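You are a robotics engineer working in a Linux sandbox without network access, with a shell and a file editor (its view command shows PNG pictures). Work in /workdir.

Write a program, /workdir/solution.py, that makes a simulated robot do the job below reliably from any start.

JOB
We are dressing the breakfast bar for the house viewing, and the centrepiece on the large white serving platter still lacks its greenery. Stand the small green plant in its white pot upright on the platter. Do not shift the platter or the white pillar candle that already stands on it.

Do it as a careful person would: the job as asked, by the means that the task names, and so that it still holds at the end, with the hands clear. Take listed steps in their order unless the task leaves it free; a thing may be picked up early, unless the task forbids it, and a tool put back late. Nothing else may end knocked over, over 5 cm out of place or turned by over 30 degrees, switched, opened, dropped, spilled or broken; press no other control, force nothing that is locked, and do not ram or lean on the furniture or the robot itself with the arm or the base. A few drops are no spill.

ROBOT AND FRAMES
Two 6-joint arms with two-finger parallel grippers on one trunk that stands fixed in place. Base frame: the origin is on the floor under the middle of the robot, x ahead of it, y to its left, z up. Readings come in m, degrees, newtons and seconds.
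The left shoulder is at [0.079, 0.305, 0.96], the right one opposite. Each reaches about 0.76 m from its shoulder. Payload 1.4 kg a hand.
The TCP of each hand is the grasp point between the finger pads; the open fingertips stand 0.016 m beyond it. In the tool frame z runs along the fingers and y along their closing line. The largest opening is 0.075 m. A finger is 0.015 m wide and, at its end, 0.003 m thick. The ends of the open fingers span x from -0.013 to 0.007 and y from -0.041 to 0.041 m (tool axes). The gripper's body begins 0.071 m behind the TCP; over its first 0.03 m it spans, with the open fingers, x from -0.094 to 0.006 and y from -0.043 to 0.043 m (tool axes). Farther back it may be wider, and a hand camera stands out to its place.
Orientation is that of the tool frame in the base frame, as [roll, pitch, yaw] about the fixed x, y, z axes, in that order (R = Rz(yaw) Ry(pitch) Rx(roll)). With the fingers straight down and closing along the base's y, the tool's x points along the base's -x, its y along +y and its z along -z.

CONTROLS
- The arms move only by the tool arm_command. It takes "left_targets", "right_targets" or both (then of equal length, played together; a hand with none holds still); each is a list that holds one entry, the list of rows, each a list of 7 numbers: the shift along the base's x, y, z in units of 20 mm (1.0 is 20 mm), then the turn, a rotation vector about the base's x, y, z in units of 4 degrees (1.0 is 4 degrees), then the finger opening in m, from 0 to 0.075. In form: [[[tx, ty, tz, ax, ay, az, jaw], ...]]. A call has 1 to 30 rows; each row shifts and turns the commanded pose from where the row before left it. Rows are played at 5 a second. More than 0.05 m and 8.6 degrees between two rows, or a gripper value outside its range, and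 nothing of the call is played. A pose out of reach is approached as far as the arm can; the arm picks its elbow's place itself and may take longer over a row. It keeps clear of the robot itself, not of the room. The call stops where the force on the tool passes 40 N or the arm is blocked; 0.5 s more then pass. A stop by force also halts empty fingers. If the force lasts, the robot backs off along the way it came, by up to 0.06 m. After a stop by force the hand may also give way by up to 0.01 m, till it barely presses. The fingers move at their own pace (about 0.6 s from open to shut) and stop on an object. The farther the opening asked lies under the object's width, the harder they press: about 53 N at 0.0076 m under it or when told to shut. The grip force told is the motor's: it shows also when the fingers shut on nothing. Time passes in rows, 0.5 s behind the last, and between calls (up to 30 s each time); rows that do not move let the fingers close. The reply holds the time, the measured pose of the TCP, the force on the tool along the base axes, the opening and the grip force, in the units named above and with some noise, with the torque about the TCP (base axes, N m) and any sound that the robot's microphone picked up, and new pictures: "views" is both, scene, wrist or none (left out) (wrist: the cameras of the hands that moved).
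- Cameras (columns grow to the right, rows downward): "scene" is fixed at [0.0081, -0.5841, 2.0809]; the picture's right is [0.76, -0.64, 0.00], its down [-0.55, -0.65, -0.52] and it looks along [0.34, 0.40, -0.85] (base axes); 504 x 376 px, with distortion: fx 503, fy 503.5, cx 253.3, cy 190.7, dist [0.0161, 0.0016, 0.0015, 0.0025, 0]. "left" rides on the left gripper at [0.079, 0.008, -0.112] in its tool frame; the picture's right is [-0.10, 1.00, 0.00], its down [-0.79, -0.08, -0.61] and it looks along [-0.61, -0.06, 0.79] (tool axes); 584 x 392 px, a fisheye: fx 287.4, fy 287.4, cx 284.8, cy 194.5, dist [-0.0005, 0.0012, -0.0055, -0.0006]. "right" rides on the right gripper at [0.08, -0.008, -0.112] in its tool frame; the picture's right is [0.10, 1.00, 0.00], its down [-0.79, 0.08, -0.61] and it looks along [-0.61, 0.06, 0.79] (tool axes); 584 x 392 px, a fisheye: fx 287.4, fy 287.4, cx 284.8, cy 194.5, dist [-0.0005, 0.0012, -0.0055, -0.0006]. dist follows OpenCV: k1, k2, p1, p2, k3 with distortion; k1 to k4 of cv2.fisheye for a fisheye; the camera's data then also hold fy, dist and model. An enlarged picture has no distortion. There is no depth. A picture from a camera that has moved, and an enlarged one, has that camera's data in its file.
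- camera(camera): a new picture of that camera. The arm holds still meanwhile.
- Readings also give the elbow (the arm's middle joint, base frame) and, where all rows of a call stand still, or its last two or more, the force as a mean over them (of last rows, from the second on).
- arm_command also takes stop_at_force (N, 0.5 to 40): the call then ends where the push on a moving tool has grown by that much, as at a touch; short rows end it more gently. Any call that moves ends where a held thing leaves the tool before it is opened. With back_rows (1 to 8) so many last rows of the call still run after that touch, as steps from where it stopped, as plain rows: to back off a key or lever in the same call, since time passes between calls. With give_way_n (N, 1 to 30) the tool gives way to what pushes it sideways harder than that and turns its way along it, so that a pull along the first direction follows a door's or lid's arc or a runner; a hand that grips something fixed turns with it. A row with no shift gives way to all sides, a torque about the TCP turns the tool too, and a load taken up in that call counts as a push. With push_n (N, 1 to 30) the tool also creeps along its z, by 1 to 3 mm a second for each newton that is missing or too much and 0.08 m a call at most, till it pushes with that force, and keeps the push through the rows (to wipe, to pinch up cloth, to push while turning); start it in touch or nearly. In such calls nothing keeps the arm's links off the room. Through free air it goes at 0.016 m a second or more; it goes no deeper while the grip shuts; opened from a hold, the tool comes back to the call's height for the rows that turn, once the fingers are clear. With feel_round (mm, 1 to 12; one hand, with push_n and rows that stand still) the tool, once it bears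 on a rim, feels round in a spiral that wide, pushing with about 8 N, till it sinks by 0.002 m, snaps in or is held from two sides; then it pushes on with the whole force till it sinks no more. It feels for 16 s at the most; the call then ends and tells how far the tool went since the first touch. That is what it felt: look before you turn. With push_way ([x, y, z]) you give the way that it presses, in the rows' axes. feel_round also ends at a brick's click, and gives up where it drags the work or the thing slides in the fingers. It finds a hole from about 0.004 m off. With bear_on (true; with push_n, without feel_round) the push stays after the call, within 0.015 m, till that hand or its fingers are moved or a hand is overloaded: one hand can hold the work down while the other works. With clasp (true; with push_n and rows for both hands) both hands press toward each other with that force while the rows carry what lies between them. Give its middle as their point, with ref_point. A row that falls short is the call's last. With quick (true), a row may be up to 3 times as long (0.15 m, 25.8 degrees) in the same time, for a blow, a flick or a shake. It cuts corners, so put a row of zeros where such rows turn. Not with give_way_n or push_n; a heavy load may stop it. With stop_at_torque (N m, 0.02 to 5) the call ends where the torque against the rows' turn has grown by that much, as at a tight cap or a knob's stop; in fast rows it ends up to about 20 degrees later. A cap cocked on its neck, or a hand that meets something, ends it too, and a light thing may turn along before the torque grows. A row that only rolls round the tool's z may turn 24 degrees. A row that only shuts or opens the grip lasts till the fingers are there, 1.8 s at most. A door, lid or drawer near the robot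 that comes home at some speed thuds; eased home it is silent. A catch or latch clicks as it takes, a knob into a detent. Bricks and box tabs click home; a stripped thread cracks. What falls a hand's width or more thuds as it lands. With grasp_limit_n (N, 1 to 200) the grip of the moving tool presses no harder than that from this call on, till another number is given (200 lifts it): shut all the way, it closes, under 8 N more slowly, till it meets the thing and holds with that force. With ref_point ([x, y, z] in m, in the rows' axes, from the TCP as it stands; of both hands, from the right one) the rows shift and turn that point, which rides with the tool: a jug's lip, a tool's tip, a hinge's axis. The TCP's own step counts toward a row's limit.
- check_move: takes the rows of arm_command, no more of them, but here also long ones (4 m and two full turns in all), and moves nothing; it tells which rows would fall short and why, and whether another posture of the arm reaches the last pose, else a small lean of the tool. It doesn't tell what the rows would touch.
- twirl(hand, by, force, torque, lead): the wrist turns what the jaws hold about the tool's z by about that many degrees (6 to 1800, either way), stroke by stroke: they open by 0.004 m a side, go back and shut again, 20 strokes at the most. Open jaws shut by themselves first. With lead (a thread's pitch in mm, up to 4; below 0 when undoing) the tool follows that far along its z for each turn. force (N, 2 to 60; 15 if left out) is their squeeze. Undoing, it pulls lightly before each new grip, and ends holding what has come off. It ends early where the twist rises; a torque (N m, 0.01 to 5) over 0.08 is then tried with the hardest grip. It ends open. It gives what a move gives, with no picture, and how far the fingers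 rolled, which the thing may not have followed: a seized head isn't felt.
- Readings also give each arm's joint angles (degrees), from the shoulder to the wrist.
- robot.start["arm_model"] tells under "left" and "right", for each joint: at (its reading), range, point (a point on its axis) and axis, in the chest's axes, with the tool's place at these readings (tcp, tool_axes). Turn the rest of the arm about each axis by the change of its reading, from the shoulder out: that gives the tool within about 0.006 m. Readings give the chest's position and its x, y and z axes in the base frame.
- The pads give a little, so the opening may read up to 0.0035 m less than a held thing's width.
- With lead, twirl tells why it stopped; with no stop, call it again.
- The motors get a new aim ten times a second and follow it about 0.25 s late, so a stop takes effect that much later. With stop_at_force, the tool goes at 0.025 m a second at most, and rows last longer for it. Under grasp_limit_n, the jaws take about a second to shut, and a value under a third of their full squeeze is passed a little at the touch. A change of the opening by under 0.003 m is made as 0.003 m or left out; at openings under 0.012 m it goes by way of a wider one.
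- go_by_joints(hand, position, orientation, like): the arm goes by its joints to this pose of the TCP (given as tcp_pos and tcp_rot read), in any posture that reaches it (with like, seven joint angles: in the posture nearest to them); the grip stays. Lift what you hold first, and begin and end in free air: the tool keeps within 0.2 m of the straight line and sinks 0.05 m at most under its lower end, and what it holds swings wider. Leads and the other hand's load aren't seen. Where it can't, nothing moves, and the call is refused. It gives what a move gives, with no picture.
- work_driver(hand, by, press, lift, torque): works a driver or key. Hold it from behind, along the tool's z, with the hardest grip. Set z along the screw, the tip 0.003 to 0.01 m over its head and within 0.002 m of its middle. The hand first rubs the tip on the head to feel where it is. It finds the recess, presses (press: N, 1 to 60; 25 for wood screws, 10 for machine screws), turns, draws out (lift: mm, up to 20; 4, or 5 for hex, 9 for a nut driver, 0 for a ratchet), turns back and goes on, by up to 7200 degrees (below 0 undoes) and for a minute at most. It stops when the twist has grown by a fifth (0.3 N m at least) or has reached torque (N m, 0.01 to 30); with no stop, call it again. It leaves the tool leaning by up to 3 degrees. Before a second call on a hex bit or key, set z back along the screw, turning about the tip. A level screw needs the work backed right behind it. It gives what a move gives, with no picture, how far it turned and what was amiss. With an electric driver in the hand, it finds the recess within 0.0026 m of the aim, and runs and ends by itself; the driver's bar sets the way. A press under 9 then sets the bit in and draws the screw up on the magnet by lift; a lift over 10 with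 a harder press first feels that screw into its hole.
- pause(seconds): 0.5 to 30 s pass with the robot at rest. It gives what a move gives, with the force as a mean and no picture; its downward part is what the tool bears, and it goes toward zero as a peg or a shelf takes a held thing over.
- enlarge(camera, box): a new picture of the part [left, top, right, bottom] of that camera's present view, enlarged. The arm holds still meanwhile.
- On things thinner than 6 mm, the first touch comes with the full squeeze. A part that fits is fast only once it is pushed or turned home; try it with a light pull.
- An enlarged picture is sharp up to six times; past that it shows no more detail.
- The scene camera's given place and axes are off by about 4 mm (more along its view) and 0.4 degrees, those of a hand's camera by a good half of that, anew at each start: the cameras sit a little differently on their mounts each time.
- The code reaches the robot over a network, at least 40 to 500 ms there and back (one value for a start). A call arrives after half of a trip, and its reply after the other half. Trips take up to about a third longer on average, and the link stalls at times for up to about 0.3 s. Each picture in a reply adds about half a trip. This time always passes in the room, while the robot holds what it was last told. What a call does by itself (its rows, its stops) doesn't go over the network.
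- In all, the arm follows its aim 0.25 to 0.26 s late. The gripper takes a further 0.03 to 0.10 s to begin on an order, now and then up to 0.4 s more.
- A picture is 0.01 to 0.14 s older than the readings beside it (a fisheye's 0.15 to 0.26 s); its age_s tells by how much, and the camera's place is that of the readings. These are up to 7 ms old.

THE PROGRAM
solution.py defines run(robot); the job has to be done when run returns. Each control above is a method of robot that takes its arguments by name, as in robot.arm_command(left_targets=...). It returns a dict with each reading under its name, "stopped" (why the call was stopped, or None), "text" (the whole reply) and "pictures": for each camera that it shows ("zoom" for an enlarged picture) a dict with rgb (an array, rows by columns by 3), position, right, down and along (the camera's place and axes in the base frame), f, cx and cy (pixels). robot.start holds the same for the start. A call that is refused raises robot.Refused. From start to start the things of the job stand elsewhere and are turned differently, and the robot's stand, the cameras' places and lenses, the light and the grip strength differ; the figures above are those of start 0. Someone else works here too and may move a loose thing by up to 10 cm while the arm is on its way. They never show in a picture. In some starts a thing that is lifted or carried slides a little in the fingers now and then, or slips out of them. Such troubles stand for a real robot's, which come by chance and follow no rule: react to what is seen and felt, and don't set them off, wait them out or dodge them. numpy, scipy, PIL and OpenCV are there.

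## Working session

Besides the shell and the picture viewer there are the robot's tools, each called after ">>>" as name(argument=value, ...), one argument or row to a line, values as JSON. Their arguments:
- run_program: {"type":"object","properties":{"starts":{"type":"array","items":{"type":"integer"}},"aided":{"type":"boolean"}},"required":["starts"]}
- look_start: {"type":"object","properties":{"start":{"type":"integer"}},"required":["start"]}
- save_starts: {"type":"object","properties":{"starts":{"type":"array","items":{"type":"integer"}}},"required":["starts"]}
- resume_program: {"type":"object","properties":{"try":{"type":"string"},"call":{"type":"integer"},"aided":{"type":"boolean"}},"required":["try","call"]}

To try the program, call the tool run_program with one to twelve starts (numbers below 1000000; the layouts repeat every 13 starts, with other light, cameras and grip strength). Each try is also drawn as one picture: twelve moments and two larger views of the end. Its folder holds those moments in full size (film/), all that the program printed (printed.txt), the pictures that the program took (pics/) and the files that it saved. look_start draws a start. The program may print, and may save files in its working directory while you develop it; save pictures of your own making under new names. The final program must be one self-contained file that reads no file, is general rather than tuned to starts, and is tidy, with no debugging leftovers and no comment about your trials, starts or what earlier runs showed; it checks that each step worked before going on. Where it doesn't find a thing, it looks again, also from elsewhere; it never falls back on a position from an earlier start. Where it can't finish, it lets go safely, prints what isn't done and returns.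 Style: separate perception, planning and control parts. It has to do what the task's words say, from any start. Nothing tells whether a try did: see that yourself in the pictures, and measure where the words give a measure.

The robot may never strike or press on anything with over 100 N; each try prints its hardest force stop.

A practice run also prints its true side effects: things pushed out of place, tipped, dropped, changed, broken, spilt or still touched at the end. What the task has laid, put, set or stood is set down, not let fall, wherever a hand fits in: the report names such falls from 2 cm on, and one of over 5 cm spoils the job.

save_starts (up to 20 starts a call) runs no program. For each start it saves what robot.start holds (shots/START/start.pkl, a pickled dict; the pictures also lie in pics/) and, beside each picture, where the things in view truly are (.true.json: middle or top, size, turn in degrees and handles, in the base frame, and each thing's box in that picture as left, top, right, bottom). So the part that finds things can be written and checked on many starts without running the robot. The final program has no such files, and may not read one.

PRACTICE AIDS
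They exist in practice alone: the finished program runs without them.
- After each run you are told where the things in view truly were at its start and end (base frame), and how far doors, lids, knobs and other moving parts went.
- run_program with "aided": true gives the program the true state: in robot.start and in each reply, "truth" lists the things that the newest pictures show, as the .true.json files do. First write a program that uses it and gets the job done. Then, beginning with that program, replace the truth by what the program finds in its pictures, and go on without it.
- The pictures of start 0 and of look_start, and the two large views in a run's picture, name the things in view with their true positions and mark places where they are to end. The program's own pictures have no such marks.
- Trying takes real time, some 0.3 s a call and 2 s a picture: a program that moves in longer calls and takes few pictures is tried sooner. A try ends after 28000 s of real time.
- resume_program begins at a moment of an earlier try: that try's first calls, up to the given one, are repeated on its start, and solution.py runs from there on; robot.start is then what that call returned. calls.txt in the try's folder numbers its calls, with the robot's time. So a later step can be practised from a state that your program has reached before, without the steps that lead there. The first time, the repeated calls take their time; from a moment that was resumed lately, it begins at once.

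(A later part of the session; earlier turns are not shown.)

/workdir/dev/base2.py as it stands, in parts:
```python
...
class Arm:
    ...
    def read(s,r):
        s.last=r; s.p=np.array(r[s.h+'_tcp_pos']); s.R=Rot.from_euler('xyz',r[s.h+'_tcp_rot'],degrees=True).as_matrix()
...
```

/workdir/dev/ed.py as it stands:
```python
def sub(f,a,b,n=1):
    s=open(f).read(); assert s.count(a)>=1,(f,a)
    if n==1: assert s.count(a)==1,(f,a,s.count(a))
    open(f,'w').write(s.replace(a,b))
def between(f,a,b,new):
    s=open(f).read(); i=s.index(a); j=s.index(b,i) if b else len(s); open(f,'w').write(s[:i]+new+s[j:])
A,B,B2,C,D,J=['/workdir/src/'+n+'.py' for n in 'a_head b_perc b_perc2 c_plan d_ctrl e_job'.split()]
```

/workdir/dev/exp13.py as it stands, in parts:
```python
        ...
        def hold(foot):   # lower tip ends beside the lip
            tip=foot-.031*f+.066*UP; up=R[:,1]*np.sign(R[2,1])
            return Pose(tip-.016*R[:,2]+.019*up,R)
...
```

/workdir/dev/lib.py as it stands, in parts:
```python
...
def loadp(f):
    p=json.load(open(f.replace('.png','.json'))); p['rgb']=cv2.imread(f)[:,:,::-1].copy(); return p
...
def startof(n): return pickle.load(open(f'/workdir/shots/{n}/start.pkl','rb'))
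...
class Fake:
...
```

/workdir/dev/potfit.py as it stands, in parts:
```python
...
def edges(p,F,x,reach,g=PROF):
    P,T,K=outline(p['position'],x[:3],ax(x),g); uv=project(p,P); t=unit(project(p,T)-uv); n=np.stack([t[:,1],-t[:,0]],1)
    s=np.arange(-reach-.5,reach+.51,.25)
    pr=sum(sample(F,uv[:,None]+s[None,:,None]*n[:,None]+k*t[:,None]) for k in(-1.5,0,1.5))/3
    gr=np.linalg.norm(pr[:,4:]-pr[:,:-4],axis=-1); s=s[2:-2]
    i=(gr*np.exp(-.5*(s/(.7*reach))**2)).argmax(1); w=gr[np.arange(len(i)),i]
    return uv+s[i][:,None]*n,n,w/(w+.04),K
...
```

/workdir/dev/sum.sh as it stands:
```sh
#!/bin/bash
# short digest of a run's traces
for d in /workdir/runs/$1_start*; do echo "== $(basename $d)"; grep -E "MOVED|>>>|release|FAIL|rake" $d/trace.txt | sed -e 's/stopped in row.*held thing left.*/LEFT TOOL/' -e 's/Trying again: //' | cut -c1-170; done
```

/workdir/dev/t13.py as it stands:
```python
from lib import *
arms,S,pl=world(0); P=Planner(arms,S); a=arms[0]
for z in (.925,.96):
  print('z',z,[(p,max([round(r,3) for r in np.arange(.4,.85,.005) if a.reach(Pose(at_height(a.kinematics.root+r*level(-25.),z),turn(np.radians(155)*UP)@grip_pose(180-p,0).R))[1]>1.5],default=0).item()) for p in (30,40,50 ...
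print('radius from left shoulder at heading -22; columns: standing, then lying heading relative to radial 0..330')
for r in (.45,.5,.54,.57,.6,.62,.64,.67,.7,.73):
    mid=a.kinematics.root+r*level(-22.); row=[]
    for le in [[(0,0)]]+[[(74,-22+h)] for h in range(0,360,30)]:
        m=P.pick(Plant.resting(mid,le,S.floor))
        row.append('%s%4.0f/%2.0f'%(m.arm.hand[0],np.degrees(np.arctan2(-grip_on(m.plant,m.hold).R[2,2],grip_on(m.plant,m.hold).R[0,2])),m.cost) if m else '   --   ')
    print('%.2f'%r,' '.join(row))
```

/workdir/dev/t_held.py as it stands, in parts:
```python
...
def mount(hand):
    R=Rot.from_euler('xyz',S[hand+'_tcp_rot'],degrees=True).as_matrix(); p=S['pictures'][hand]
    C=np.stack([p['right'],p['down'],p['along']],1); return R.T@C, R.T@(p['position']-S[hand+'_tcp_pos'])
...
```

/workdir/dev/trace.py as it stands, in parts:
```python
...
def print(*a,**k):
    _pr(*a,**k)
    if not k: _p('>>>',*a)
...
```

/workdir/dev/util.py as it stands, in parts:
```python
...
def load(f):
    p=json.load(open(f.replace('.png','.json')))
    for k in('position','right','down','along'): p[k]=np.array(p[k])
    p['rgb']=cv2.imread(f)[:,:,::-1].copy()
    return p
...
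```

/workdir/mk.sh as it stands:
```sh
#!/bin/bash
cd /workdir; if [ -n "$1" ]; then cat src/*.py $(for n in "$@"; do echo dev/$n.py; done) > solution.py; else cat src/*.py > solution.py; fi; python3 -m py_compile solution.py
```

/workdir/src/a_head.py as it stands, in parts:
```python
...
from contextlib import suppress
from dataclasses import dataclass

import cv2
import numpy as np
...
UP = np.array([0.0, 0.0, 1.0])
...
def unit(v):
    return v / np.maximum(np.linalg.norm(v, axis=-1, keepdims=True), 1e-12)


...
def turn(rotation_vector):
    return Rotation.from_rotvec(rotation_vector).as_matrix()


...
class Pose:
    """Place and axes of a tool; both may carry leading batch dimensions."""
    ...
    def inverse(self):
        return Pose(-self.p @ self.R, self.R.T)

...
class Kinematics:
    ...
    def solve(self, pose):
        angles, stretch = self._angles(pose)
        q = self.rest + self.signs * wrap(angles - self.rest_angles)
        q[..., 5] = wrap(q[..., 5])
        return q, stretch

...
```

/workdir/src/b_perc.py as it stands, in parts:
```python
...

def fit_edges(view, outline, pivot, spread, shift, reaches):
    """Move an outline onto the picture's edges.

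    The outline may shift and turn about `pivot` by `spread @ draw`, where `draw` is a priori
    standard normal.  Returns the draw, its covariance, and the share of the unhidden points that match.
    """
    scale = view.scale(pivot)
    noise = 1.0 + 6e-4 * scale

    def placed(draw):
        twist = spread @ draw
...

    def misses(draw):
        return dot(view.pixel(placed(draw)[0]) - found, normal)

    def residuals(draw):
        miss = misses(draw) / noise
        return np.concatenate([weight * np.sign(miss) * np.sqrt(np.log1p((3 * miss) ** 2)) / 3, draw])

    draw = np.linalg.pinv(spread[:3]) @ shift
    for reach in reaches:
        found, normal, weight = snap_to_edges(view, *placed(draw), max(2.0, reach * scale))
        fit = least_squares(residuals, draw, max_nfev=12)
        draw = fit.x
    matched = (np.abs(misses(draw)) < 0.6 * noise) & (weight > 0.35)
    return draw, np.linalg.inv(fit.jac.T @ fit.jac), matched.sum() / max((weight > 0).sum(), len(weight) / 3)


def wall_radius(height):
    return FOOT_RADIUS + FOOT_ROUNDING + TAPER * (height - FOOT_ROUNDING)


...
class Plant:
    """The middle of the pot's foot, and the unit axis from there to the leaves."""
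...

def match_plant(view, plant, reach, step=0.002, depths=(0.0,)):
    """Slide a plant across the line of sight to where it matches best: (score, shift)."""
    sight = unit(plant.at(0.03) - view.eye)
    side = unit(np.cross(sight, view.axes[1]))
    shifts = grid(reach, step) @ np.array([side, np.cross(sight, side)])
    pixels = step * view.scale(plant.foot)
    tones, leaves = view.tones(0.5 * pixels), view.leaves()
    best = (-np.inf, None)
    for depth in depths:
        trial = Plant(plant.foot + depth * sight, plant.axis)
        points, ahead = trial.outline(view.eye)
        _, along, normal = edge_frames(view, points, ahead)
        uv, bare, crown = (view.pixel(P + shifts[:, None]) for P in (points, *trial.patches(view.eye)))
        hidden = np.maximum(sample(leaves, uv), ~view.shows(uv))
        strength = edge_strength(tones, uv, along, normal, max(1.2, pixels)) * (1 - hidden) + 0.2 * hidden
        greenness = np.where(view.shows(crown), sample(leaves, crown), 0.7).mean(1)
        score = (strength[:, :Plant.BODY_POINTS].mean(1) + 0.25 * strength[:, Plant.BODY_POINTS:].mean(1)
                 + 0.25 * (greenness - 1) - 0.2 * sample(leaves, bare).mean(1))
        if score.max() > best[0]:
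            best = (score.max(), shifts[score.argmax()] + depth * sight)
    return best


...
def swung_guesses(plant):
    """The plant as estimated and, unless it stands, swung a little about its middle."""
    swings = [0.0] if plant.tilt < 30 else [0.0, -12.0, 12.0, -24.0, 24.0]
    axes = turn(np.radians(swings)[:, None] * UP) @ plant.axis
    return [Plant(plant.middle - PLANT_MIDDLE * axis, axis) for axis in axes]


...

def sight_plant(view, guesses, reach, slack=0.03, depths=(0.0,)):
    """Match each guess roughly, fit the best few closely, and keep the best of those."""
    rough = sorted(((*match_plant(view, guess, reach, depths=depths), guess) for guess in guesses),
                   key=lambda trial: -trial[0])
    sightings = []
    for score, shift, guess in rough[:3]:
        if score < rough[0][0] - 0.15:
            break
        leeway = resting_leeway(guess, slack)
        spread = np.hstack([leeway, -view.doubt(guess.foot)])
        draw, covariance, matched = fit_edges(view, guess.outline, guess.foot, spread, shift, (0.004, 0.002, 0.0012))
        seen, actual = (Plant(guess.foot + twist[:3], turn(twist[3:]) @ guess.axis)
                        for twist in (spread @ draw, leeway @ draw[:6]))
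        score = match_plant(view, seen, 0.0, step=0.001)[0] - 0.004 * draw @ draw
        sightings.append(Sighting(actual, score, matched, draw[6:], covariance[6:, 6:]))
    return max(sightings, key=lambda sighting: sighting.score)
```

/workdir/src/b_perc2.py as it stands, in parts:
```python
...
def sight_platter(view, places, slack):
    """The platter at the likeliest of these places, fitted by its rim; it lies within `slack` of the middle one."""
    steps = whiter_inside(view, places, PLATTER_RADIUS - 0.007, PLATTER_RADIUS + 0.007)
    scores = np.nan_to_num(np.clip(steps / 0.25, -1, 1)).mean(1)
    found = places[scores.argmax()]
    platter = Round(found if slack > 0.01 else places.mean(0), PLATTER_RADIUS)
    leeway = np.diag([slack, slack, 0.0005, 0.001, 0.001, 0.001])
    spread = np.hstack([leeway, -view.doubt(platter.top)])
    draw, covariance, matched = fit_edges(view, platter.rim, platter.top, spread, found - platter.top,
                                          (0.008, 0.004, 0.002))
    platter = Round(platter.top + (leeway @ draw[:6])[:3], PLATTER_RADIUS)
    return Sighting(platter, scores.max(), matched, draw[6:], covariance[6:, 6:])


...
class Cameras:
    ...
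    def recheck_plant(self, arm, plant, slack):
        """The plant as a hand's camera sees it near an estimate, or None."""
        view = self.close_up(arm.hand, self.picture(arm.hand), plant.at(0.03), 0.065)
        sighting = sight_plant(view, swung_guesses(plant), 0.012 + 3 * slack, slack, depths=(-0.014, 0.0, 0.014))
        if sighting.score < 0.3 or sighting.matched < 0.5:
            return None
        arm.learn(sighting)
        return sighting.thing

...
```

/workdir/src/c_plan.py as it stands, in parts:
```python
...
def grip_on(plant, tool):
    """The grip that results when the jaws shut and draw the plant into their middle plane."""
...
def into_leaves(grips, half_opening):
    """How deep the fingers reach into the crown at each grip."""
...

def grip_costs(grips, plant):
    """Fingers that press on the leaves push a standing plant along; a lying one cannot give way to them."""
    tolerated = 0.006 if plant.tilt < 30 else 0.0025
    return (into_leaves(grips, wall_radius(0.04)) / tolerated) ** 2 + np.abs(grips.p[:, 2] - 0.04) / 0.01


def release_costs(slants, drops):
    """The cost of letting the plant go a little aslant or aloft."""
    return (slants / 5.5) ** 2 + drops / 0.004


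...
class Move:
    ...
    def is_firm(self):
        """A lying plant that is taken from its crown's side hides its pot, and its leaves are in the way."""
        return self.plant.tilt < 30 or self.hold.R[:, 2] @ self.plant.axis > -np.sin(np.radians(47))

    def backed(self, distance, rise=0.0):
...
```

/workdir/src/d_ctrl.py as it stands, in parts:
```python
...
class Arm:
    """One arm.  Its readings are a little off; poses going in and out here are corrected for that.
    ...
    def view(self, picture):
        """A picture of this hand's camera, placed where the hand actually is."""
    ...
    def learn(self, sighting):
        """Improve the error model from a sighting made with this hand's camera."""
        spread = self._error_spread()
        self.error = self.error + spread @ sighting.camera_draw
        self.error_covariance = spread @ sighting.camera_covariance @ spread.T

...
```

View /workdir/dev/t.png

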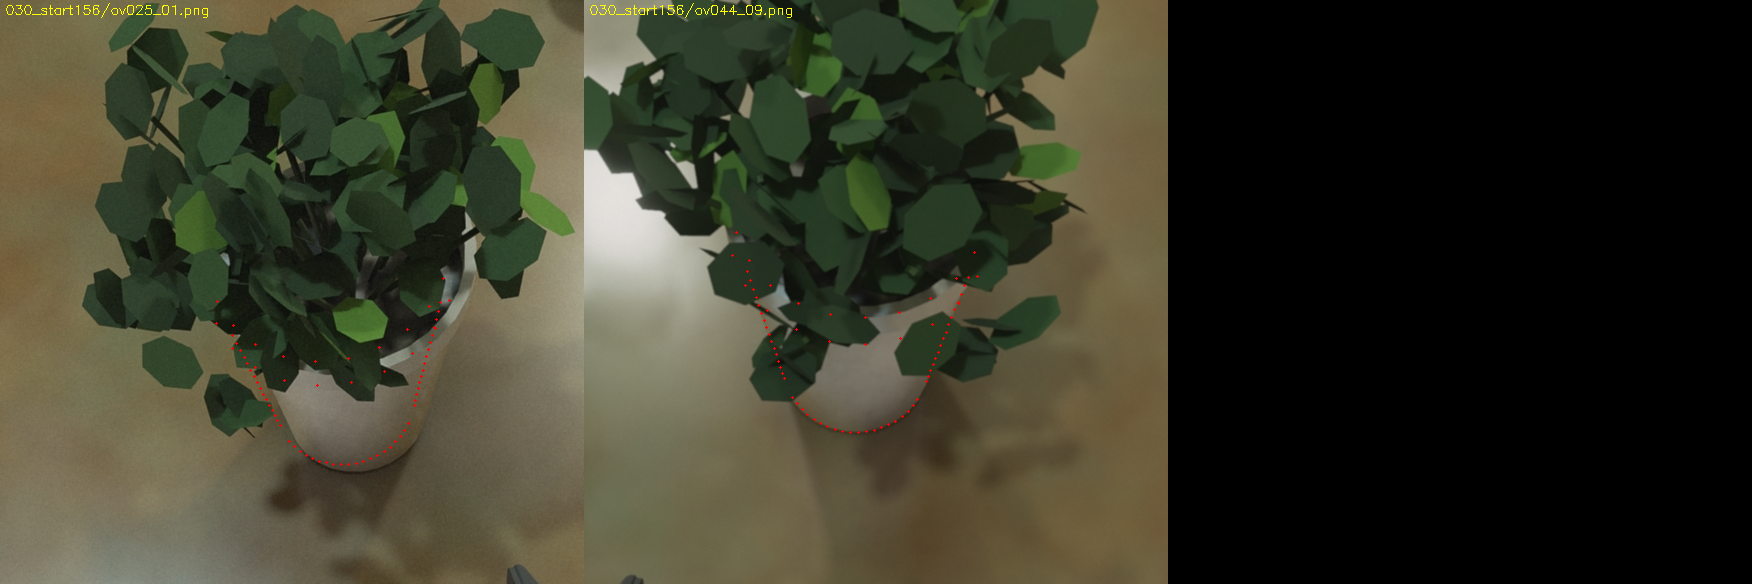

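```bash
cd /workdir && python3 - <<'E'
import re,glob,numpy as np
tot={};bad=[]
sc=[]
for f in sorted(glob.glob('runs/02[5-9]*/trace.txt')+glob.glob('runs/03*/trace.txt')):
    if '141' in f: continue
    prev=None
    for l in open(f):
        m=re.search(r' pick .*\((\S+) (\S+)\) tilt (\d+)',l)
        if m: prev=[int(v) for v in m.groups()]
        m=re.search(r'sight_plant (\S+) (\S+) n(1|5) .*true (\S+) (\S+) z\S+ yaw \S+ tilt (\d+)',l)
        if m and prev:
            d=np.hypot(prev[0]-int(m[4]),prev[1]-int(m[5])); ok=float(m[1])>=.3 and float(m[2])>=.5
            if d<25 and abs(prev[2]-int(m[6]))<30:
                tot[m[3],ok]=tot.get((m[3],ok),0)+1
                if m[3]=='1': sc.append((float(m[1]),float(m[2])))
                if not ok: bad.append(f[5:18]+l[:110])
            else: print('moved',f[5:18],l[:110].strip())
print(tot); print('\n'.join(b.strip() for b in bad)); print(np.percentile(sc,[0,5,25,50],axis=0))
E
```

```text
moved 025_start101/ 12  29s sight_plant 0.03 0.09 n1 (434 120) tilt 0/-96 | true 433 38 z-24 yaw 145 tilt 72
moved 025_start109/ 12  28s sight_plant -0.07 0.08 n1 (477 114) tilt 0/-64 | true 432 151 z0 yaw 17 tilt 0
moved 025_start111/ 11  21s sight_plant -0.07 0.08 n1 (553 144) tilt 0/13 | true 463 124 z-20 yaw 101 tilt 76
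moved 025_start115/ 37  77s sight_plant 0.08 0.08 n1 (472 51) tilt 0/-105 | true 529 -9 z1 yaw -129 tilt 3
moved 025_start115/ 144 286s sight_plant 0.73 0.87 n5 (573 -78) tilt 85/-43 | true 568 -99 z-9 yaw -135 tilt 86
moved 025_start117/ 11  26s sight_plant 0.25 0.47 n1 (649 73) tilt 0/76 | true 669 91 z-20 yaw 158 tilt 76
moved 025_start8/tr 11  24s sight_plant -0.02 0.04 n1 (487 31) tilt 0/-113 | true 463 -61 z-20 yaw 159 tilt 76
moved 025_start8/tr 97 204s sight_plant 0.25 0.24 n5 (522 -110) tilt 72/-107 | true 566 -121 z-7 yaw -171 tilt 93
moved 025_start8/tr 128 286s sight_plant 0.22 0.53 n5 (591 -154) tilt 72/160 | true 566 -121 z-7 yaw -171 tilt 93
moved 025_start8/tr 152 338s sight_plant 0.18 0.43 n5 (584 -152) tilt 73/163 | true 566 -121 z-7 yaw -171 tilt 93
moved 025_start8/tr 195 424s sight_plant 0.20 0.31 n5 (594 -178) tilt 70/154 | true 566 -121 z-7 yaw -171 tilt 93
moved 025_start8/tr 282 650s sight_plant 0.44 0.51 n5 (564 -129) tilt 70/-91 | true 559 -123 z-7 yaw -171 tilt 93
moved 026_start109/ 12  28s sight_plant 0.09 0.41 n1 (473 113) tilt 0/-58 | true 401 115 z-24 yaw 52 tilt 72
moved 027_start138/ 11  26s sight_plant 0.04 0.11 n1 (490 31) tilt 0/73 | true 566 -8 z-20 yaw -143 tilt 76
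moved 027_start143/ 39  81s sight_plant 0.29 0.49 n5 (686 183) tilt 74/-85 | true 667 95 z0 yaw 142 tilt 0
moved 027_start143/ 78 162s sight_plant 0.17 0.28 n1 (518 61) tilt 0/133 | true 605 50 z-20 yaw 112 tilt 76
{('1', True): 56, ('5', True): 66, ('5', False): 7, ('1', False): 1}
025_start115/ 65 119s sight_plant 0.09 0.22 n5 (562 -93) tilt 84/-70 | true 564 -101 z-10 yaw -137 tilt 86
025_start115/108 203s sight_plant 0.37 0.46 n5 (564 -90) tilt 82/-53 | true 564 -101 z-10 yaw -137 tilt 86
025_start8/tr 32  57s sight_plant 0.48 0.46 n5 (566 -128) tilt 68/-96 | true 559 -135 z-8 yaw -169 tilt 91
025_start8/tr 77 158s sight_plant 0.46 0.45 n5 (578 -139) tilt 69/-97 | true 566 -121 z-7 yaw -171 tilt 93
025_start8/tr108 234s sight_plant 0.28 0.61 n5 (568 -139) tilt 70/-111 | true 566 -121 z-7 yaw -171 tilt 93
025_start8/tr249 558s sight_plant 0.46 0.49 n5 (560 -111) tilt 72/-105 | true 559 -123 z-7 yaw -171 tilt 93
025_start8/tr314 724s sight_plant 0.27 0.45 n5 (568 -135) tilt 71/-103 | true 559 -123 z-7 yaw -171 tilt 93
030_start156/ 25  89s sight_plant 0.31 0.48 n1 (473 145) tilt 0/24 | true 481 138 z0 yaw 152 tilt 0
[[0.31  0.48 ]
 [0.346 0.672]
 [0.44  0.79 ]
 [0.57  0.89 ]]
```

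```bash
cd /workdir && ls runs/030_start156/pics | head -30 | tr '\n' ' '; cat runs/030_start156/pics/$(ls runs/030_start156/pics | grep -m1 '025_zoom.json'); ls runs/030_start156 | grep -v '^ov'; python3 -c "
import pickle;s=pickle.load(open('shots/0/start.pkl','rb'));print(s.keys())"
```

```text
000_left.json 000_left.png 000_right.json 000_right.png 000_scene.json 000_scene.png 004_scene.json 004_scene.png 005_zoom.json 005_zoom.png 006_scene.json 006_scene.png 007_zoom.json 007_zoom.png 008_scene.json 008_scene.png 018_scene.json 018_scene.png 019_zoom.json 019_zoom.png 028_scene.json 028_scene.png 029_zoom.json 029_zoom.png 033_left.json 033_left.png 034_zoom.json 034_zoom.png 038_scene.json 038_scene.png calls.txt
dump.pkl
film
film.png
pics
printed.txt
solution.py
trace.txt
dict_keys(['stopped', 'text', 'clock', 'left_tcp_pos', 'left_tcp_rot', 'left_force', 'left_ft_torque', 'left_finger_gap', 'left_grasp_force', 'left_joint angles', 'left_elbow', 'right_tcp_pos', 'right_tcp_rot', 'right_force', 'right_ft_torque', 'right_finger_gap', 'right_grasp_force', 'right_joint angles', 'right_elbow', 'chest position', 'chest axes', 'pictures', 'arm_model'])cat: runs/030_start156/pics/: Is a directory
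```

```bash
cd /workdir/dev && cat > t16.py <<'E'
from lib import *
import re
st=startof(0); fake=Fake(0)
def cam(p): return Pose(np.array(p['position']),Rotation.from_matrix(np.array([p['right'],p['down'],p['along']]).T).as_matrix())
out=[];ims=[]
cases=[(d,0) for d in sorted(glob.glob('../runs/02[3-7]_start*'))]+[('../runs/030_start156',0)]
t0=time.time()
for d,_ in cases:
    L=open(d+'/trace.txt').read().split('\n')
    k=[i for i,l in enumerate(L) if re.search(r'sight_plant .* n1 ',l)]
    if not k: continue
    l=L[k[0]]; pk=[x for x in L[:k[0]] if ' pick ' in x][-1]
    if any(' learn ' in x for x in L[:k[0]]): continue
    m=re.search(r'\((\S+) (\S+)\) tilt',pk); xy=np.array([int(m[1]),int(m[2])])/1000
    m=re.search(r'true (\S+) (\S+) z\S+ yaw \S+ tilt (\d+)',l)
    if not m or int(m[3])>5 or np.hypot(*(xy*1000-[int(m[1]),int(m[2])]))>25: continue
    P=sorted(glob.glob(d+'/pics/*.png'))[3:]
    i=[j for j,p in enumerate(P) if 'left' in p[-9:] or 'right' in p[-10:]][0]
    hand='left' if 'left' in P[i][-9:] else 'right'
    if 'zoom' not in P[i+1]: continue
    a=Arm(fake,hand); mount=a.reading.inverse()@cam(st['pictures'][hand])
    a.reading=cam(loadp(P[i]))@mount.inverse(); a.joints=a.kinematics.solve(a.reading)[0]
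    v=a.view(loadp(P[i+1])); pl=Plant(np.array([*xy,.9]),UP)
    s=recheck(v,pl,.006) if 'recheck' in globals() else sight_plant(v,swung_guesses(pl),.03,.006,**({'rolls':(0,-5,5)} if len(sys.argv)>1 else {}),depths=(-.014,0,.014))
    a.learn(s); out.append((d[-12:],s.score,s.matched,np.degrees(a.error[:6]).round(1).tolist()))
pickle.dump(out,open('t16_%d.pkl'%len(sys.argv),'wb'))
print(len(out),time.time()-t0,np.percentile([o[1:3] for o in out],[0,5,25,50],axis=0))
if len(sys.argv)>1:
    for a,b in zip(pickle.load(open('t16_1.pkl','rb')),out):
        if abs(a[1]-b[1])>.02: print(a[0],'%.2f %.2f -> %.2f %.2f'%(*a[1:3],*b[1:3]),a[3],b[3])
E
python3 t16.py; python3 - <<'E'
from ed import *
sub(B,'''def fit_edges(view, outline, pivot, spread, shift, reaches):
    """Move an outline onto the picture's edges.
''','''def fit_edges(view, outline, pivot, spread, rough, reaches):
    """Move an outline onto the picture's edges, from a rough match: a shift, and a roll about the line of sight.
''')
sub(B,'''    draw = np.linalg.pinv(spread[:3]) @ shift
''','''    draw = np.linalg.pinv(np.vstack([spread[:3], unit(pivot - view.eye) @ spread[3:]])) @ rough
''')
sub(B,'''def match_plant(view, plant, reach, step=0.002, depths=(0.0,)):
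    """Slide a plant across the line of sight to where it matches best: (score, shift)."""''','''def match_plant(view, plant, reach, step=0.002, depths=(0.0,), rolls=(0.0,)):
    """Slide a plant across the line of sight to where it matches best: the score, and the shift and roll."""''')
sub(B,'''    for depth in depths:
        trial = Plant(plant.foot + depth * sight, plant.axis)''','''    for depth, roll in product(depths, np.radians(rolls)):
        trial = Plant(plant.foot + depth * sight, turn(roll * sight) @ plant.axis)''')
sub(B,'''            best = (score.max(), shifts[score.argmax()] + depth * sight)''','''            best = (score.max(), np.append(shifts[score.argmax()] + depth * sight, roll))''')
sub(B,'''def sight_plant(view, guesses, reach, slack=0.03, depths=(0.0,)):''','''def sight_plant(view, guesses, reach, slack=0.03, **search):''')
sub(B,'match_plant(view, guess, reach, depths=depths)','match_plant(view, guess, reach, **search)')
sub(B,'for score, shift, guess in rough[:3]','for score, match, guess in rough[:3]')
sub(B,'spread, shift, (0.004','spread, match, (0.004')
sub(B2,'''fit_edges(view, platter.rim, platter.top, spread, found - platter.top,''','''fit_edges(view, platter.rim, platter.top, spread, np.append(found - platter.top, 0),''')
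sub(A,'from dataclasses import dataclass\n','from dataclasses import dataclass\nfrom itertools import product\n')
E
python3 t16.py 1
```

```text
Traceback (most recent call last):
  File "/workdir/dev/t16.py", line 9, in <module>
    L=open(d+'/trace.txt').read().split('\n')
      ~~~~^^^^^^^^^^^^^^^^
FileNotFoundError: [Errno 2] No such file or directory: '../runs/023_start101/trace.txt'
Traceback (most recent call last):
  File "/workdir/dev/t16.py", line 9, in <module>
    L=open(d+'/trace.txt').read().split('\n')
      ~~~~^^^^^^^^^^^^^^^^
FileNotFoundError: [Errno 2] No such file or directory: '../runs/023_start101/trace.txt'
```

```bash
cd /workdir/dev && sed -i "s#cases=\[(d,0) for d in sorted(glob.glob('../runs/02\[3-7\]_start\*'))\]#cases=[(d,0) for d in sorted(glob.glob('../runs/02[0-7]_start*')) if os.path.exists(d+'/trace.txt')]#" t16.py && python3 t16.py && python3 t16.py 1
```

```text
38 20.222782373428345 [[0.194 0.559]
 [0.361 0.664]
 [0.509 0.793]
 [0.582 0.886]]
38 25.937963724136353 [[0.349 0.727]
 [0.375 0.762]
 [0.499 0.809]
 [0.586 0.882]]
s/020_start9 0.51 0.61 -> 0.58 0.73 [0.7, -0.0, -0.2, -2.6, -2.0, -1.3] [0.9, 0.3, -0.0, -2.5, -1.1, -1.8]
021_start107 0.52 0.76 -> 0.49 0.80 [0.1, 0.3, 0.2, 0.0, -1.8, 0.4] [0.1, 0.2, 0.1, 0.2, -2.2, 0.1]
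021_start110 0.19 0.56 -> 0.35 0.88 [0.3, -0.2, -0.2, -1.9, 0.3, -0.4] [0.2, 0.1, 0.0, -0.6, 0.8, -1.8]
025_start115 0.36 0.89 -> 0.38 0.82 [-0.1, -0.2, -0.1, 0.2, 0.6, 0.6] [-0.1, -0.1, -0.0, 0.1, 0.8, 0.8]
030_start156 0.58 0.84 -> 0.61 0.87 [-0.4, 0.1, 0.3, 2.3, 2.0, 0.0] [-0.5, 0.2, 0.3, 1.9, 1.9, 0.4]
```

```bash
cd /workdir/dev && python3 - <<'E'
from ed import *
sub(B2,'''        sighting = sight_plant(view, swung_guesses(plant), 0.012 + 3 * slack, slack, depths=(-0.014, 0.0, 0.014))
''','''        sighting = sight_plant(view, swung_guesses(plant), 0.012 + 3 * slack, slack,
                               depths=(-0.014, 0.0, 0.014), rolls=(-5.0, 0.0, 5.0))
''')
between(C,'def grip_costs(','def release_costs','''def are_firm(grips, plant):
    """A lying plant that is taken from its crown's side hides its pot, and its leaves are in the way."""
    return (plant.tilt < 30) | (grips.R[..., 2, 2] > -np.sin(np.radians(47)))


def grip_costs(grips, plant):
    """Fingers that press on the leaves push a standing plant along; a lying one cannot give way to them."""
    tolerated = 0.006 if plant.tilt < 30 else 0.0025
    return ((into_leaves(grips, wall_radius(0.04)) / tolerated) ** 2 + np.abs(grips.p[:, 2] - 0.04) / 0.01
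            + np.where(are_firm(grips, plant), 0.0, 10.0))


''')
sub(C,'''        """A lying plant that is taken from its crown's side hides its pot, and its leaves are in the way."""
        return self.plant.tilt < 30 or self.hold.R[:, 2] @ self.plant.axis > -np.sin(np.radians(47))
''','''        return are_firm(grip_on(self.plant, self.hold), self.plant)
''')
E
python3 t13.py | tail -11; cd ..; ./mk.sh trace
```

```text
radius from left shoulder at heading -22; columns: standing, then lying heading relative to radial 0..330
0.45 r  46/10 l-160/28 l-160/28 l  34/21 l  40/13 l  40/12 l  40/12 l  40/12 l  40/12 l  40/12 l  40/13 r  40/15 r  37/15
0.50 l  43/12 l-160/28 l-160/28 l  34/24 l  40/13 l  40/13 l  40/13 l  46/17 l  40/13 l  40/13 l  40/14 r  37/18 r  34/18
0.54 l  43/12 l-150/28 l-150/28 l  34/28 l  37/14 l  37/13 l  46/15 r  34/26 l  46/15 l  37/13 l  37/15 r  37/23 r  34/24
0.57 l  43/14 l-150/28 l-150/28 l-150/29 l  34/16 l  40/15 l  43/20 l  52/43 l  43/20 l  40/15 l  34/16 l-150/28 l-150/28
0.60 l  46/16 l-150/28 l-150/28 l-150/29 l  34/19 l  40/18 l  37/29    --    l  37/29 l  40/18 l  34/19 l-150/29 l-150/28
0.62 l  49/21 l-150/28 l-150/28 l-150/30 l  34/21 l  37/21 l  46/45    --    l  46/45 l  37/21 l  34/21 l-150/29 l-150/28
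0.64 l  52/30 l-150/29 l-150/29 l-150/31 l-160/37 l  34/26 l  55/65    --    l  55/65 l  34/26 l-150/34 l-150/30 l-150/29
0.67    --    r-150/39 l-150/31 l-150/32    --       --       --       --       --       --    l-160/43 l-150/32 l-150/31
0.70    --       --    l-150/36 l-150/35    --       --       --       --       --       --       --    l-150/35 l-150/36
0.73    --       --       --       --       --       --       --       --       --       --       --       --       --   
```

>>> run_program(
  starts=[145,146,147,148,149,150,151,152,153,154,155,141],
  aided=true,
)

```text
start 145: the program ran to its end; ended at 90 s after 43 calls; force stops 0; side effects: none; picture: runs/031_start145/film.png
truly, at the start (base frame, m): small pot plant middle [0.42, 0.138, 0.955], turned -64.0 degrees; serving platter middle [0.52, -0.12, 0.912], turned -90.0 degrees; pillar candle middle [0.52, -0.168, 0.964], turned -90.0 degrees; tealight middle [0.61, 0.24, 0.908], turned -90.0 degrees; coaster middle [0.61, 0.36, 0.903], turned -90.0 degrees; teaspoon middle [0.665, 0.51, 0.907], turned -82.0 degrees
truly, at the end (base frame, m): small pot plant middle [0.507, -0.083, 0.96], turned -73.0 degrees; serving platter middle [0.52, -0.12, 0.912], turned -90.0 degrees; pillar candle middle [0.52, -0.168, 0.964], turned -90.0 degrees; coaster middle [0.61, 0.36, 0.903], turned -90.0 degrees; tealight middle [0.61, 0.24, 0.908], turned -90.0 degrees; teaspoon middle [0.665, 0.51, 0.907], turned -82.0 degrees
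Done: the plant stands on the platter.

start 146: the program ran to its end; ended at 199 s after 92 calls; force stops 0; side effects: none; picture: runs/031_start146/film.png
truly, at the start (base frame, m): small pot plant middle [0.443, 0.053, 0.955], turned -173.0 degrees; serving platter middle [0.57, -0.22, 0.912], turned -90.0 degrees; pillar candle middle [0.57, -0.268, 0.964], turned -90.0 degrees; coaster middle [0.66, 0.26, 0.903], turned -90.0 degrees; teaspoon middle [0.715, 0.41, 0.907], turned -82.0 degrees; tealight middle [0.66, 0.14, 0.908], turned -90.0 degrees
truly, at the end (base frame, m): small pot plant middle [0.517, -0.174, 0.96], turned 161.0 degrees; serving platter middle [0.57, -0.22, 0.912], turned -90.0 degrees; pillar candle middle [0.57, -0.268, 0.964], turned -90.0 degrees
Trying again: the plant is not where it was seen.
Trying again: the plant is not where it was seen.
Done: the plant stands on the platter.

start 147: the program ran to its end; ended at 127 s after 55 calls; force stops 0; side effects: none; picture: runs/031_start147/film.png
truly, at the start (base frame, m): small pot plant middle [0.488, 0.301, 0.955], turned -138.0 degrees; serving platter middle [0.57, -0.07, 0.912], turned -90.0 degrees; pillar candle middle [0.57, -0.118, 0.964], turned -90.0 degrees; coaster middle [0.66, 0.41, 0.903], turned -90.0 degrees; bar cupboard left door middle [0.388, 0.744, 0.492], turned to 0.0 degrees (shut 0.0, open 92.0)
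truly, at the end (base frame, m): small pot plant middle [0.537, -0.019, 0.96], turned 143.0 degrees; serving platter middle [0.57, -0.07, 0.912], turned -90.0 degrees; pillar candle middle [0.57, -0.118, 0.964], turned -90.0 degrees
truly, parts that move: bar cupboard left door turns from 0 (shut) to 92 (open) degrees: 0 at the start, 0 to 0 on the way, 0 at the end
Trying again: the plant is not where it was seen.
Done: the plant stands on the platter.

start 148: the program ran to its end; ended at 114 s after 55 calls; force stops 0; side effects: none; picture: runs/031_start148/film.png
truly, at the start (base frame, m): small pot plant middle [0.479, 0.115, 0.955], turned 0.0 degrees; serving platter middle [0.57, -0.17, 0.912], turned -90.0 degrees; pillar candle middle [0.57, -0.218, 0.964], turned -90.0 degrees; coaster middle [0.66, 0.31, 0.903], turned -90.0 degrees; tealight middle [0.66, 0.19, 0.908], turned -90.0 degrees; teaspoon middle [0.715, 0.46, 0.907], turned -82.0 degrees; bar cupboard right door middle [0.388, 0.194, 0.492], turned to 0.0 degrees (shut 0.0, open 92.0)
truly, at the end (base frame, m): small pot plant middle [0.565, -0.123, 0.96], turned -19.0 degrees; serving platter middle [0.57, -0.17, 0.912], turned -90.0 degrees; pillar candle middle [0.57, -0.218, 0.964], turned -90.0 degrees
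truly, parts that move: bar cupboard right door turns from 0 (shut) to 92 (open) degrees: 0 at the start, 0 to 0 on the way, 0 at the end
Trying again: the plant is not where it was seen.
Done: the plant stands on the platter.

start 149: the program ran to its end; ended at 359 s after 129 calls; force stops 0; side effects: none; picture: runs/031_start149/film.png
truly, at the start (base frame, m): small pot plant middle [0.548, 0.048, 0.955], turned 170.0 degrees; serving platter middle [0.52, -0.22, 0.912], turned -90.0 degrees; pillar candle middle [0.52, -0.268, 0.964], turned -90.0 degrees; coaster middle [0.61, 0.26, 0.903], turned -90.0 degrees; tealight middle [0.61, 0.14, 0.908], turned -90.0 degrees; teaspoon middle [0.665, 0.41, 0.907], turned -82.0 degrees
truly, at the end (base frame, m): small pot plant middle [0.508, -0.171, 0.96], turned 143.0 degrees; serving platter middle [0.52, -0.22, 0.912], turned -89.0 degrees; pillar candle middle [0.52, -0.268, 0.964], turned -89.0 degrees; coaster middle [0.61, 0.26, 0.903], turned -90.0 degrees; teaspoon middle [0.665, 0.41, 0.907], turned -82.0 degrees; tealight middle [0.61, 0.14, 0.908], turned -90.0 degrees
Trying again: the plant is not where it was seen.
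Trying again: the plant is not where it was seen.
Trying again: the plant is not where it was seen.
Done: the plant stands on the platter.

start 150: the program ran to its end; ended at 135 s after 71 calls; force stops 0; side effects: none; picture: runs/031_start150/film.png
truly, at the start (base frame, m): small pot plant middle [0.547, 0.161, 0.955], turned 84.0 degrees; serving platter middle [0.57, -0.17, 0.912], turned -90.0 degrees; pillar candle middle [0.57, -0.218, 0.964], turned -90.0 degrees; tealight middle [0.66, 0.19, 0.908], turned -90.0 degrees; coaster middle [0.66, 0.31, 0.903], turned -90.0 degrees; bar cupboard right door middle [0.388, 0.194, 0.492], turned to 0.0 degrees (shut 0.0, open 92.0)
truly, at the end (base frame, m): small pot plant middle [0.546, -0.118, 0.96], turned 67.0 degrees; serving platter middle [0.57, -0.17, 0.912], turned -90.0 degrees; pillar candle middle [0.57, -0.218, 0.964], turned -90.0 degrees; coaster middle [0.66, 0.31, 0.903], turned -90.0 degrees; tealight middle [0.66, 0.19, 0.908], turned -90.0 degrees
truly, parts that move: bar cupboard right door turns from 0 (shut) to 92 (open) degrees: 0 at the start, 0 to 0 on the way, 0 at the end
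Done: the plant stands on the platter.

start 151: the program ran to its end; ended at 106 s after 45 calls; force stops 0; side effects: none; picture: runs/031_start151/film.png
truly, at the start (base frame, m): small pot plant middle [0.481, 0.025, 0.955], turned -147.0 degrees; serving platter middle [0.57, -0.22, 0.912], turned -90.0 degrees; pillar candle middle [0.57, -0.268, 0.964], turned -90.0 degrees; coaster middle [0.66, 0.26, 0.903], turned -90.0 degrees; teaspoon middle [0.715, 0.41, 0.907], turned -82.0 degrees; tealight middle [0.66, 0.14, 0.908], turned -90.0 degrees
truly, at the end (base frame, m): small pot plant middle [0.549, -0.177, 0.96], turned -166.0 degrees; serving platter middle [0.57, -0.22, 0.912], turned -90.0 degrees; pillar candle middle [0.57, -0.268, 0.964], turned -90.0 degrees
Done: the plant stands on the platter.

start 152: the program ran to its end; ended at 91 s after 48 calls; force stops 0; side effects: none; picture: runs/031_start152/film.png
truly, at the start (base frame, m): small pot plant middle [0.472, 0.019, 0.955], turned -92.0 degrees; serving platter middle [0.57, -0.27, 0.912], turned -90.0 degrees; pillar candle middle [0.57, -0.318, 0.964], turned -90.0 degrees; coaster middle [0.66, 0.21, 0.903], turned -90.0 degrees; teaspoon middle [0.715, 0.36, 0.907], turned -82.0 degrees; bar cupboard left door middle [0.388, 0.544, 0.492], turned to 0.0 degrees (shut 0.0, open 92.0)
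truly, at the end (base frame, m): small pot plant middle [0.564, -0.224, 0.96], turned -116.0 degrees; serving platter middle [0.57, -0.27, 0.912], turned -90.0 degrees; pillar candle middle [0.57, -0.318, 0.964], turned -90.0 degrees
truly, parts that move: bar cupboard left door turns from 0 (shut) to 92 (open) degrees: 0 at the start, 0 to 0 on the way, 0 at the end
Done: the plant stands on the platter.

start 153: the program ran to its end; ended at 219 s after 96 calls; force stops 0; side effects: none; picture: runs/031_start153/film.png
truly, at the start (base frame, m): small pot plant middle [0.433, 0.135, 0.955], turned 95.0 degrees; serving platter middle [0.57, -0.12, 0.912], turned -90.0 degrees; pillar candle middle [0.57, -0.168, 0.964], turned -90.0 degrees; coaster middle [0.66, 0.36, 0.903], turned -90.0 degrees; tealight middle [0.66, 0.24, 0.908], turned -90.0 degrees; bar cupboard right door middle [0.388, 0.244, 0.492], turned to 0.0 degrees (shut 0.0, open 92.0); teaspoon middle [0.715, 0.51, 0.907], turned -82.0 degrees
truly, at the end (base frame, m): small pot plant middle [0.559, -0.064, 0.96], turned 24.0 degrees; serving platter middle [0.57, -0.12, 0.912], turned -90.0 degrees; pillar candle middle [0.57, -0.168, 0.964], turned -90.0 degrees
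truly, parts that move: bar cupboard right door turns from 0 (shut) to 92 (open) degrees: 0 at the start, 0 to 0 on the way, 0 at the end
Trying again: stopped in row 9 (right hand): the held thing left the tool; the commanded pose is now the measured one.
Done: the plant stands on the platter.

start 154: the program ran to its end; ended at 157 s after 76 calls; force stops 0; side effects: none; picture: runs/031_start154/film.png
truly, at the start (base frame, m): small pot plant middle [0.515, 0.202, 0.955], turned -106.0 degrees; serving platter middle [0.57, -0.17, 0.912], turned -90.0 degrees; pillar candle middle [0.57, -0.218, 0.964], turned -90.0 degrees; coaster middle [0.66, 0.31, 0.903], turned -90.0 degrees; tealight middle [0.66, 0.19, 0.908], turned -90.0 degrees; teaspoon middle [0.715, 0.46, 0.907], turned -82.0 degrees; bar cupboard right door middle [0.388, 0.194, 0.492], turned to 0.0 degrees (shut 0.0, open 92.0)
truly, at the end (base frame, m): small pot plant middle [0.551, -0.12, 0.96], turned -152.0 degrees; serving platter middle [0.57, -0.17, 0.912], turned -90.0 degrees; pillar candle middle [0.57, -0.218, 0.964], turned -90.0 degrees
truly, parts that move: bar cupboard right door turns from 0 (shut) to 92 (open) degrees: 0 at the start, 0 to 0 on the way, 0 at the end
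Trying again: the plant is not where it was seen.
Done: the plant stands on the platter.

start 155: the program ran to its end; ended at 128 s after 59 calls; force stops 0; side effects: none; picture: runs/031_start155/film.png
truly, at the start (base frame, m): small pot plant middle [0.542, 0.068, 0.955], turned -18.0 degrees; serving platter middle [0.57, -0.27, 0.912], turned -90.0 degrees; pillar candle middle [0.57, -0.318, 0.964], turned -90.0 degrees; coaster middle [0.66, 0.21, 0.903], turned -90.0 degrees; teaspoon middle [0.715, 0.36, 0.907], turned -82.0 degrees; bar cupboard left door middle [0.388, 0.544, 0.492], turned to 0.0 degrees (shut 0.0, open 92.0)
truly, at the end (base frame, m): small pot plant middle [0.572, -0.214, 0.96], turned 68.0 degrees; serving platter middle [0.57, -0.27, 0.912], turned -90.0 degrees; pillar candle middle [0.57, -0.318, 0.964], turned -90.0 degrees
truly, parts that move: bar cupboard left door turns from 0 (shut) to 92 (open) degrees: 0 at the start, 0 to 0 on the way, 0 at the end
Trying again: the plant is not where it was seen.
Done: the plant stands on the platter.

start 141: the program ran to its end; ended at 1843 s after 703 calls; force stops 0; side effects: none; picture: runs/031_start141/film.png
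truly, at the start (base frame, m): small pot plant middle [0.515, 0.202, 0.955], turned -106.0 degrees; serving platter middle [0.57, -0.17, 0.912], turned -90.0 degrees; pillar candle middle [0.57, -0.218, 0.964], turned -90.0 degrees; coaster middle [0.66, 0.31, 0.903], turned -90.0 degrees; tealight middle [0.66, 0.19, 0.908], turned -90.0 degrees; teaspoon middle [0.715, 0.46, 0.907], turned -82.0 degrees; bar cupboard right door middle [0.388, 0.194, 0.492], turned to 0.0 degrees (shut 0.0, open 92.0)
truly, at the end (base frame, m): small pot plant middle [0.431, 0.078, 0.955], turned 180.0 degrees; serving platter middle [0.57, -0.17, 0.912], turned -90.0 degrees; pillar candle middle [0.57, -0.218, 0.964], turned -90.0 degrees
truly, parts that move: bar cupboard right door turns from 0 (shut) to 92 (open) degrees: 0 at the start, 0 to 0 on the way, 0 at the end
Trying again: the plant is not where it was seen.
Trying again: the plant has moved.
Trying again: the plant has moved.
Trying again: the plant has moved.
Trying again: the plant has moved.
Trying again: the plant has moved.
Trying again: the plant seems to be out of reach.
Trying again: the plant seems to be out of reach.
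Trying again: the plant seems to be out of reach.
Trying again: the plant has moved.
Trying again: the plant seems to be out of reach.
Trying again: the plant seems to be out of reach.
Trying again: the plant seems to be out of reach.
Trying again: the plant seems to be out of reach.
Trying again: the right hand did not get where it was sent.
Trying again: the plant seems to be out of reach.
Trying again: the plant seems to be out of reach.
Trying again: the plant seems to be out of reach.
Not done: the plant does not stand on the platter, because the plant could not be brought there.
```

```bash
cd /workdir && dev/sum.sh 031 | cut -c1-140
```

```text
== 031_start141
 11  27s >>> the plant is not where it was seen.
 24  60s >>> the plant has moved.
 24  60s release  | true 654 92 z-20 yaw -150 tilt 76 lag 2.7 F [-6.  2. -2.]
 39  98s >>> the plant has moved.
 39  98s release  | true 654 92 z-20 yaw -150 tilt 76 lag 3.1 F [-7.  2. -2.]
 45 115s rake l pitch 35 hook [686.   68.4 970.9] pull [-79.7  29.5   0. ](660 98) tilt 76/-55
 61 167s >>> the plant has moved.
 61 167s release  | true 632 131 z-20 yaw -162 tilt 76 lag 2.7 F [-8.  1. -2.]
 76 206s >>> the plant has moved.
 76 206s release  | true 632 131 z-20 yaw -162 tilt 76 lag 2.6 F [-13.   3.  -3.]
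 91 243s >>> the plant has moved.
 91 243s release  | true 632 131 z-20 yaw -162 tilt 76 lag 2.8 F [-7.  2. -1.]
 97 259s rake l pitch 40 hook [662.4 102.1 971.5] pull [-80.8  26.5   0. ](639 135) tilt 76/-66
130 335s release  | true 505 30 z4 yaw 125 tilt 13 lag 5.7 F [ 2. -1.  2.]
165 398s release  | true 563 -121 z9 yaw 84 tilt 12 lag -4.9 F [-5. -4. -1.]
175 415s rake None(599 -142) tilt 78/-13
175 415s >>> the plant seems to be out of reach.
179 428s rake None(599 -142) tilt 78/-13
179 428s >>> the plant seems to be out of reach.
211 511s rake None(599 -142) tilt 77/-13
211 511s >>> the plant seems to be out of reach.
255 623s >>> the plant has moved.
255 623s release  | true 599 -140 z-14 yaw 86 tilt 78 lag 0.8 F [-6. -1. -1.]
294 726s >>> the plant seems to be out of reach.
346 880s >>> the plant seems to be out of reach.
379 973s rake None(598 -133) tilt 73/-6
383 980s >>> the plant seems to be out of reach.
415 1070s rake None(598 -132) tilt 73/-5
419 1078s >>> the plant seems to be out of reach.
445 1161s FAIL aim [ 439.  -196.2 1078.4] q [15.3 27.1 46.9 87.7 90.2  1.1] got [ 425.6 -225.9 1070.6] q [11.6 23.  54.7 86.5 90.1 -0.6] F [
445 1161s >>> the right hand did not get where it was sent.
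447 1169s FAIL aim [ 213.2 -481.8  996.5] q [-46.7  -1.5 101.9  76.3  89.8 -18.5] got [ 195.5 -509.   985.9] q [-52.    3.2 100.   76.3  91.
479 1248s rake None(598 -133) tilt 73/-5
511 1361s >>> the plant seems to be out of reach.
544 1452s rake None(599 -142) tilt 78/-13
544 1452s >>> the plant seems to be out of reach.
578 1545s rake None(598 -132) tilt 74/-6
582 1552s >>> the plant seems to be out of reach.
615 1645s rake None(598 -133) tilt 73/-6
659 1752s release  | true 468 212 z-16 yaw -173 tilt 76 lag 14.3 F [4. 5. 4.]
698 1824s release  | true 439 77 z1 yaw 175 tilt 2 lag 2.6 F [ 1. -0.  2.]
701 1831s >>> Not done: the plant does not stand on the platter, because the plant could not be brought there.
== 031_start145
 32  58s release  | true 503 -77 z6 yaw -73 tilt 4 lag 7.5 F [ 2. -1.  3.]
 43  89s >>> Done: the plant stands on the platter.
== 031_start146
 11  30s >>> the plant is not where it was seen.
 37  91s release  | true 477 -22 z-12 yaw -166 tilt 68 lag 12.4 F [2. 1. 4.]
 66 136s release  | true 541 -184 z9 yaw 178 tilt 10 lag 3.4 F [ 1. -0.  1.]
 80 163s >>> the plant is not where it was seen.
 92 198s >>> Done: the plant stands on the platter.
== 031_start147
 11  28s >>> the plant is not where it was seen.
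 42  91s release  | true 542 -33 z8 yaw 139 tilt 11 lag 10.0 F [ 2. -0.  2.]
 55 126s >>> Done: the plant stands on the platter.
== 031_start148
 14  31s >>> the plant is not where it was seen.
 43  87s release  | true 560 -126 z6 yaw -14 tilt 6 lag 0.8 F [2. 2. 2.]
 55 114s >>> Done: the plant stands on the platter.
== 031_start149
 17  50s >>> the plant is not where it was seen.
 40 119s >>> the plant is not where it was seen.
 64 188s >>> the plant is not where it was seen.
 79 239s rake l pitch 45 hook [581.5  38.6 992.5] pull [-76.   38.1   0. ](550 54) tilt 0/62
118 330s release  | true 517 -176 z6 yaw 144 tilt 3 lag 1.8 F [2. 2. 3.]
129 359s >>> Done: the plant stands on the platter.
== 031_start150
 25  45s release  | true 501 34 z1 yaw 66 tilt 2 lag 2.7 F [ 5. -0.  2.]
 59 106s release  | true 553 -135 z8 yaw 48 tilt 8 lag -0.8 F [-0.  1.  0.]
 71 135s >>> Done: the plant stands on the platter.
== 031_start151
 33  72s release  | true 565 -175 z6 yaw -167 tilt 3 lag -2.7 F [2. 3. 0.]
 45 104s >>> Done: the plant stands on the platter.
== 031_start152
 36  62s release  | true 570 -219 z6 yaw -122 tilt 4 lag 2.4 F [0. 1. 0.]
 48  90s >>> Done: the plant stands on the platter.
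== 031_start153
 23  54s FAIL aim [477.5  58.1 967.6] q [  55.9   49.9   55.3   59.1  133.6 -106.3] got [477.5  58.1 967.6] q [  55.9   49.9   55.3   59.1  
 23  54s >>> LEFT TOOL
 23  54s release  | true 434 127 z15 yaw 98 tilt 1 lag 0.0 F [1. 2. 1.]
 51 118s release  | true 474 82 z-13 yaw 28 tilt 66 lag -0.8 F [-4. -0.  0.]
 84 187s release  | true 559 -75 z6 yaw 36 tilt 11 lag 2.0 F [-2. -2.  1.]
 96 218s >>> Done: the plant stands on the platter.
== 031_start154
 25  49s release  | true 472 86 z1 yaw -124 tilt 4 lag 2.7 F [-0. -0.  1.]
 34  68s >>> the plant is not where it was seen.
 64 128s release  | true 563 -122 z10 yaw -147 tilt 6 lag -2.7 F [-0. -0. -0.]
 76 156s >>> Done: the plant stands on the platter.
== 031_start155
 12  31s >>> the plant is not where it was seen.
 47  99s release  | true 566 -232 z8 yaw 59 tilt 10 lag 9.0 F [3. 2. 3.]
 59 127s >>> Done: the plant stands on the platter.
```

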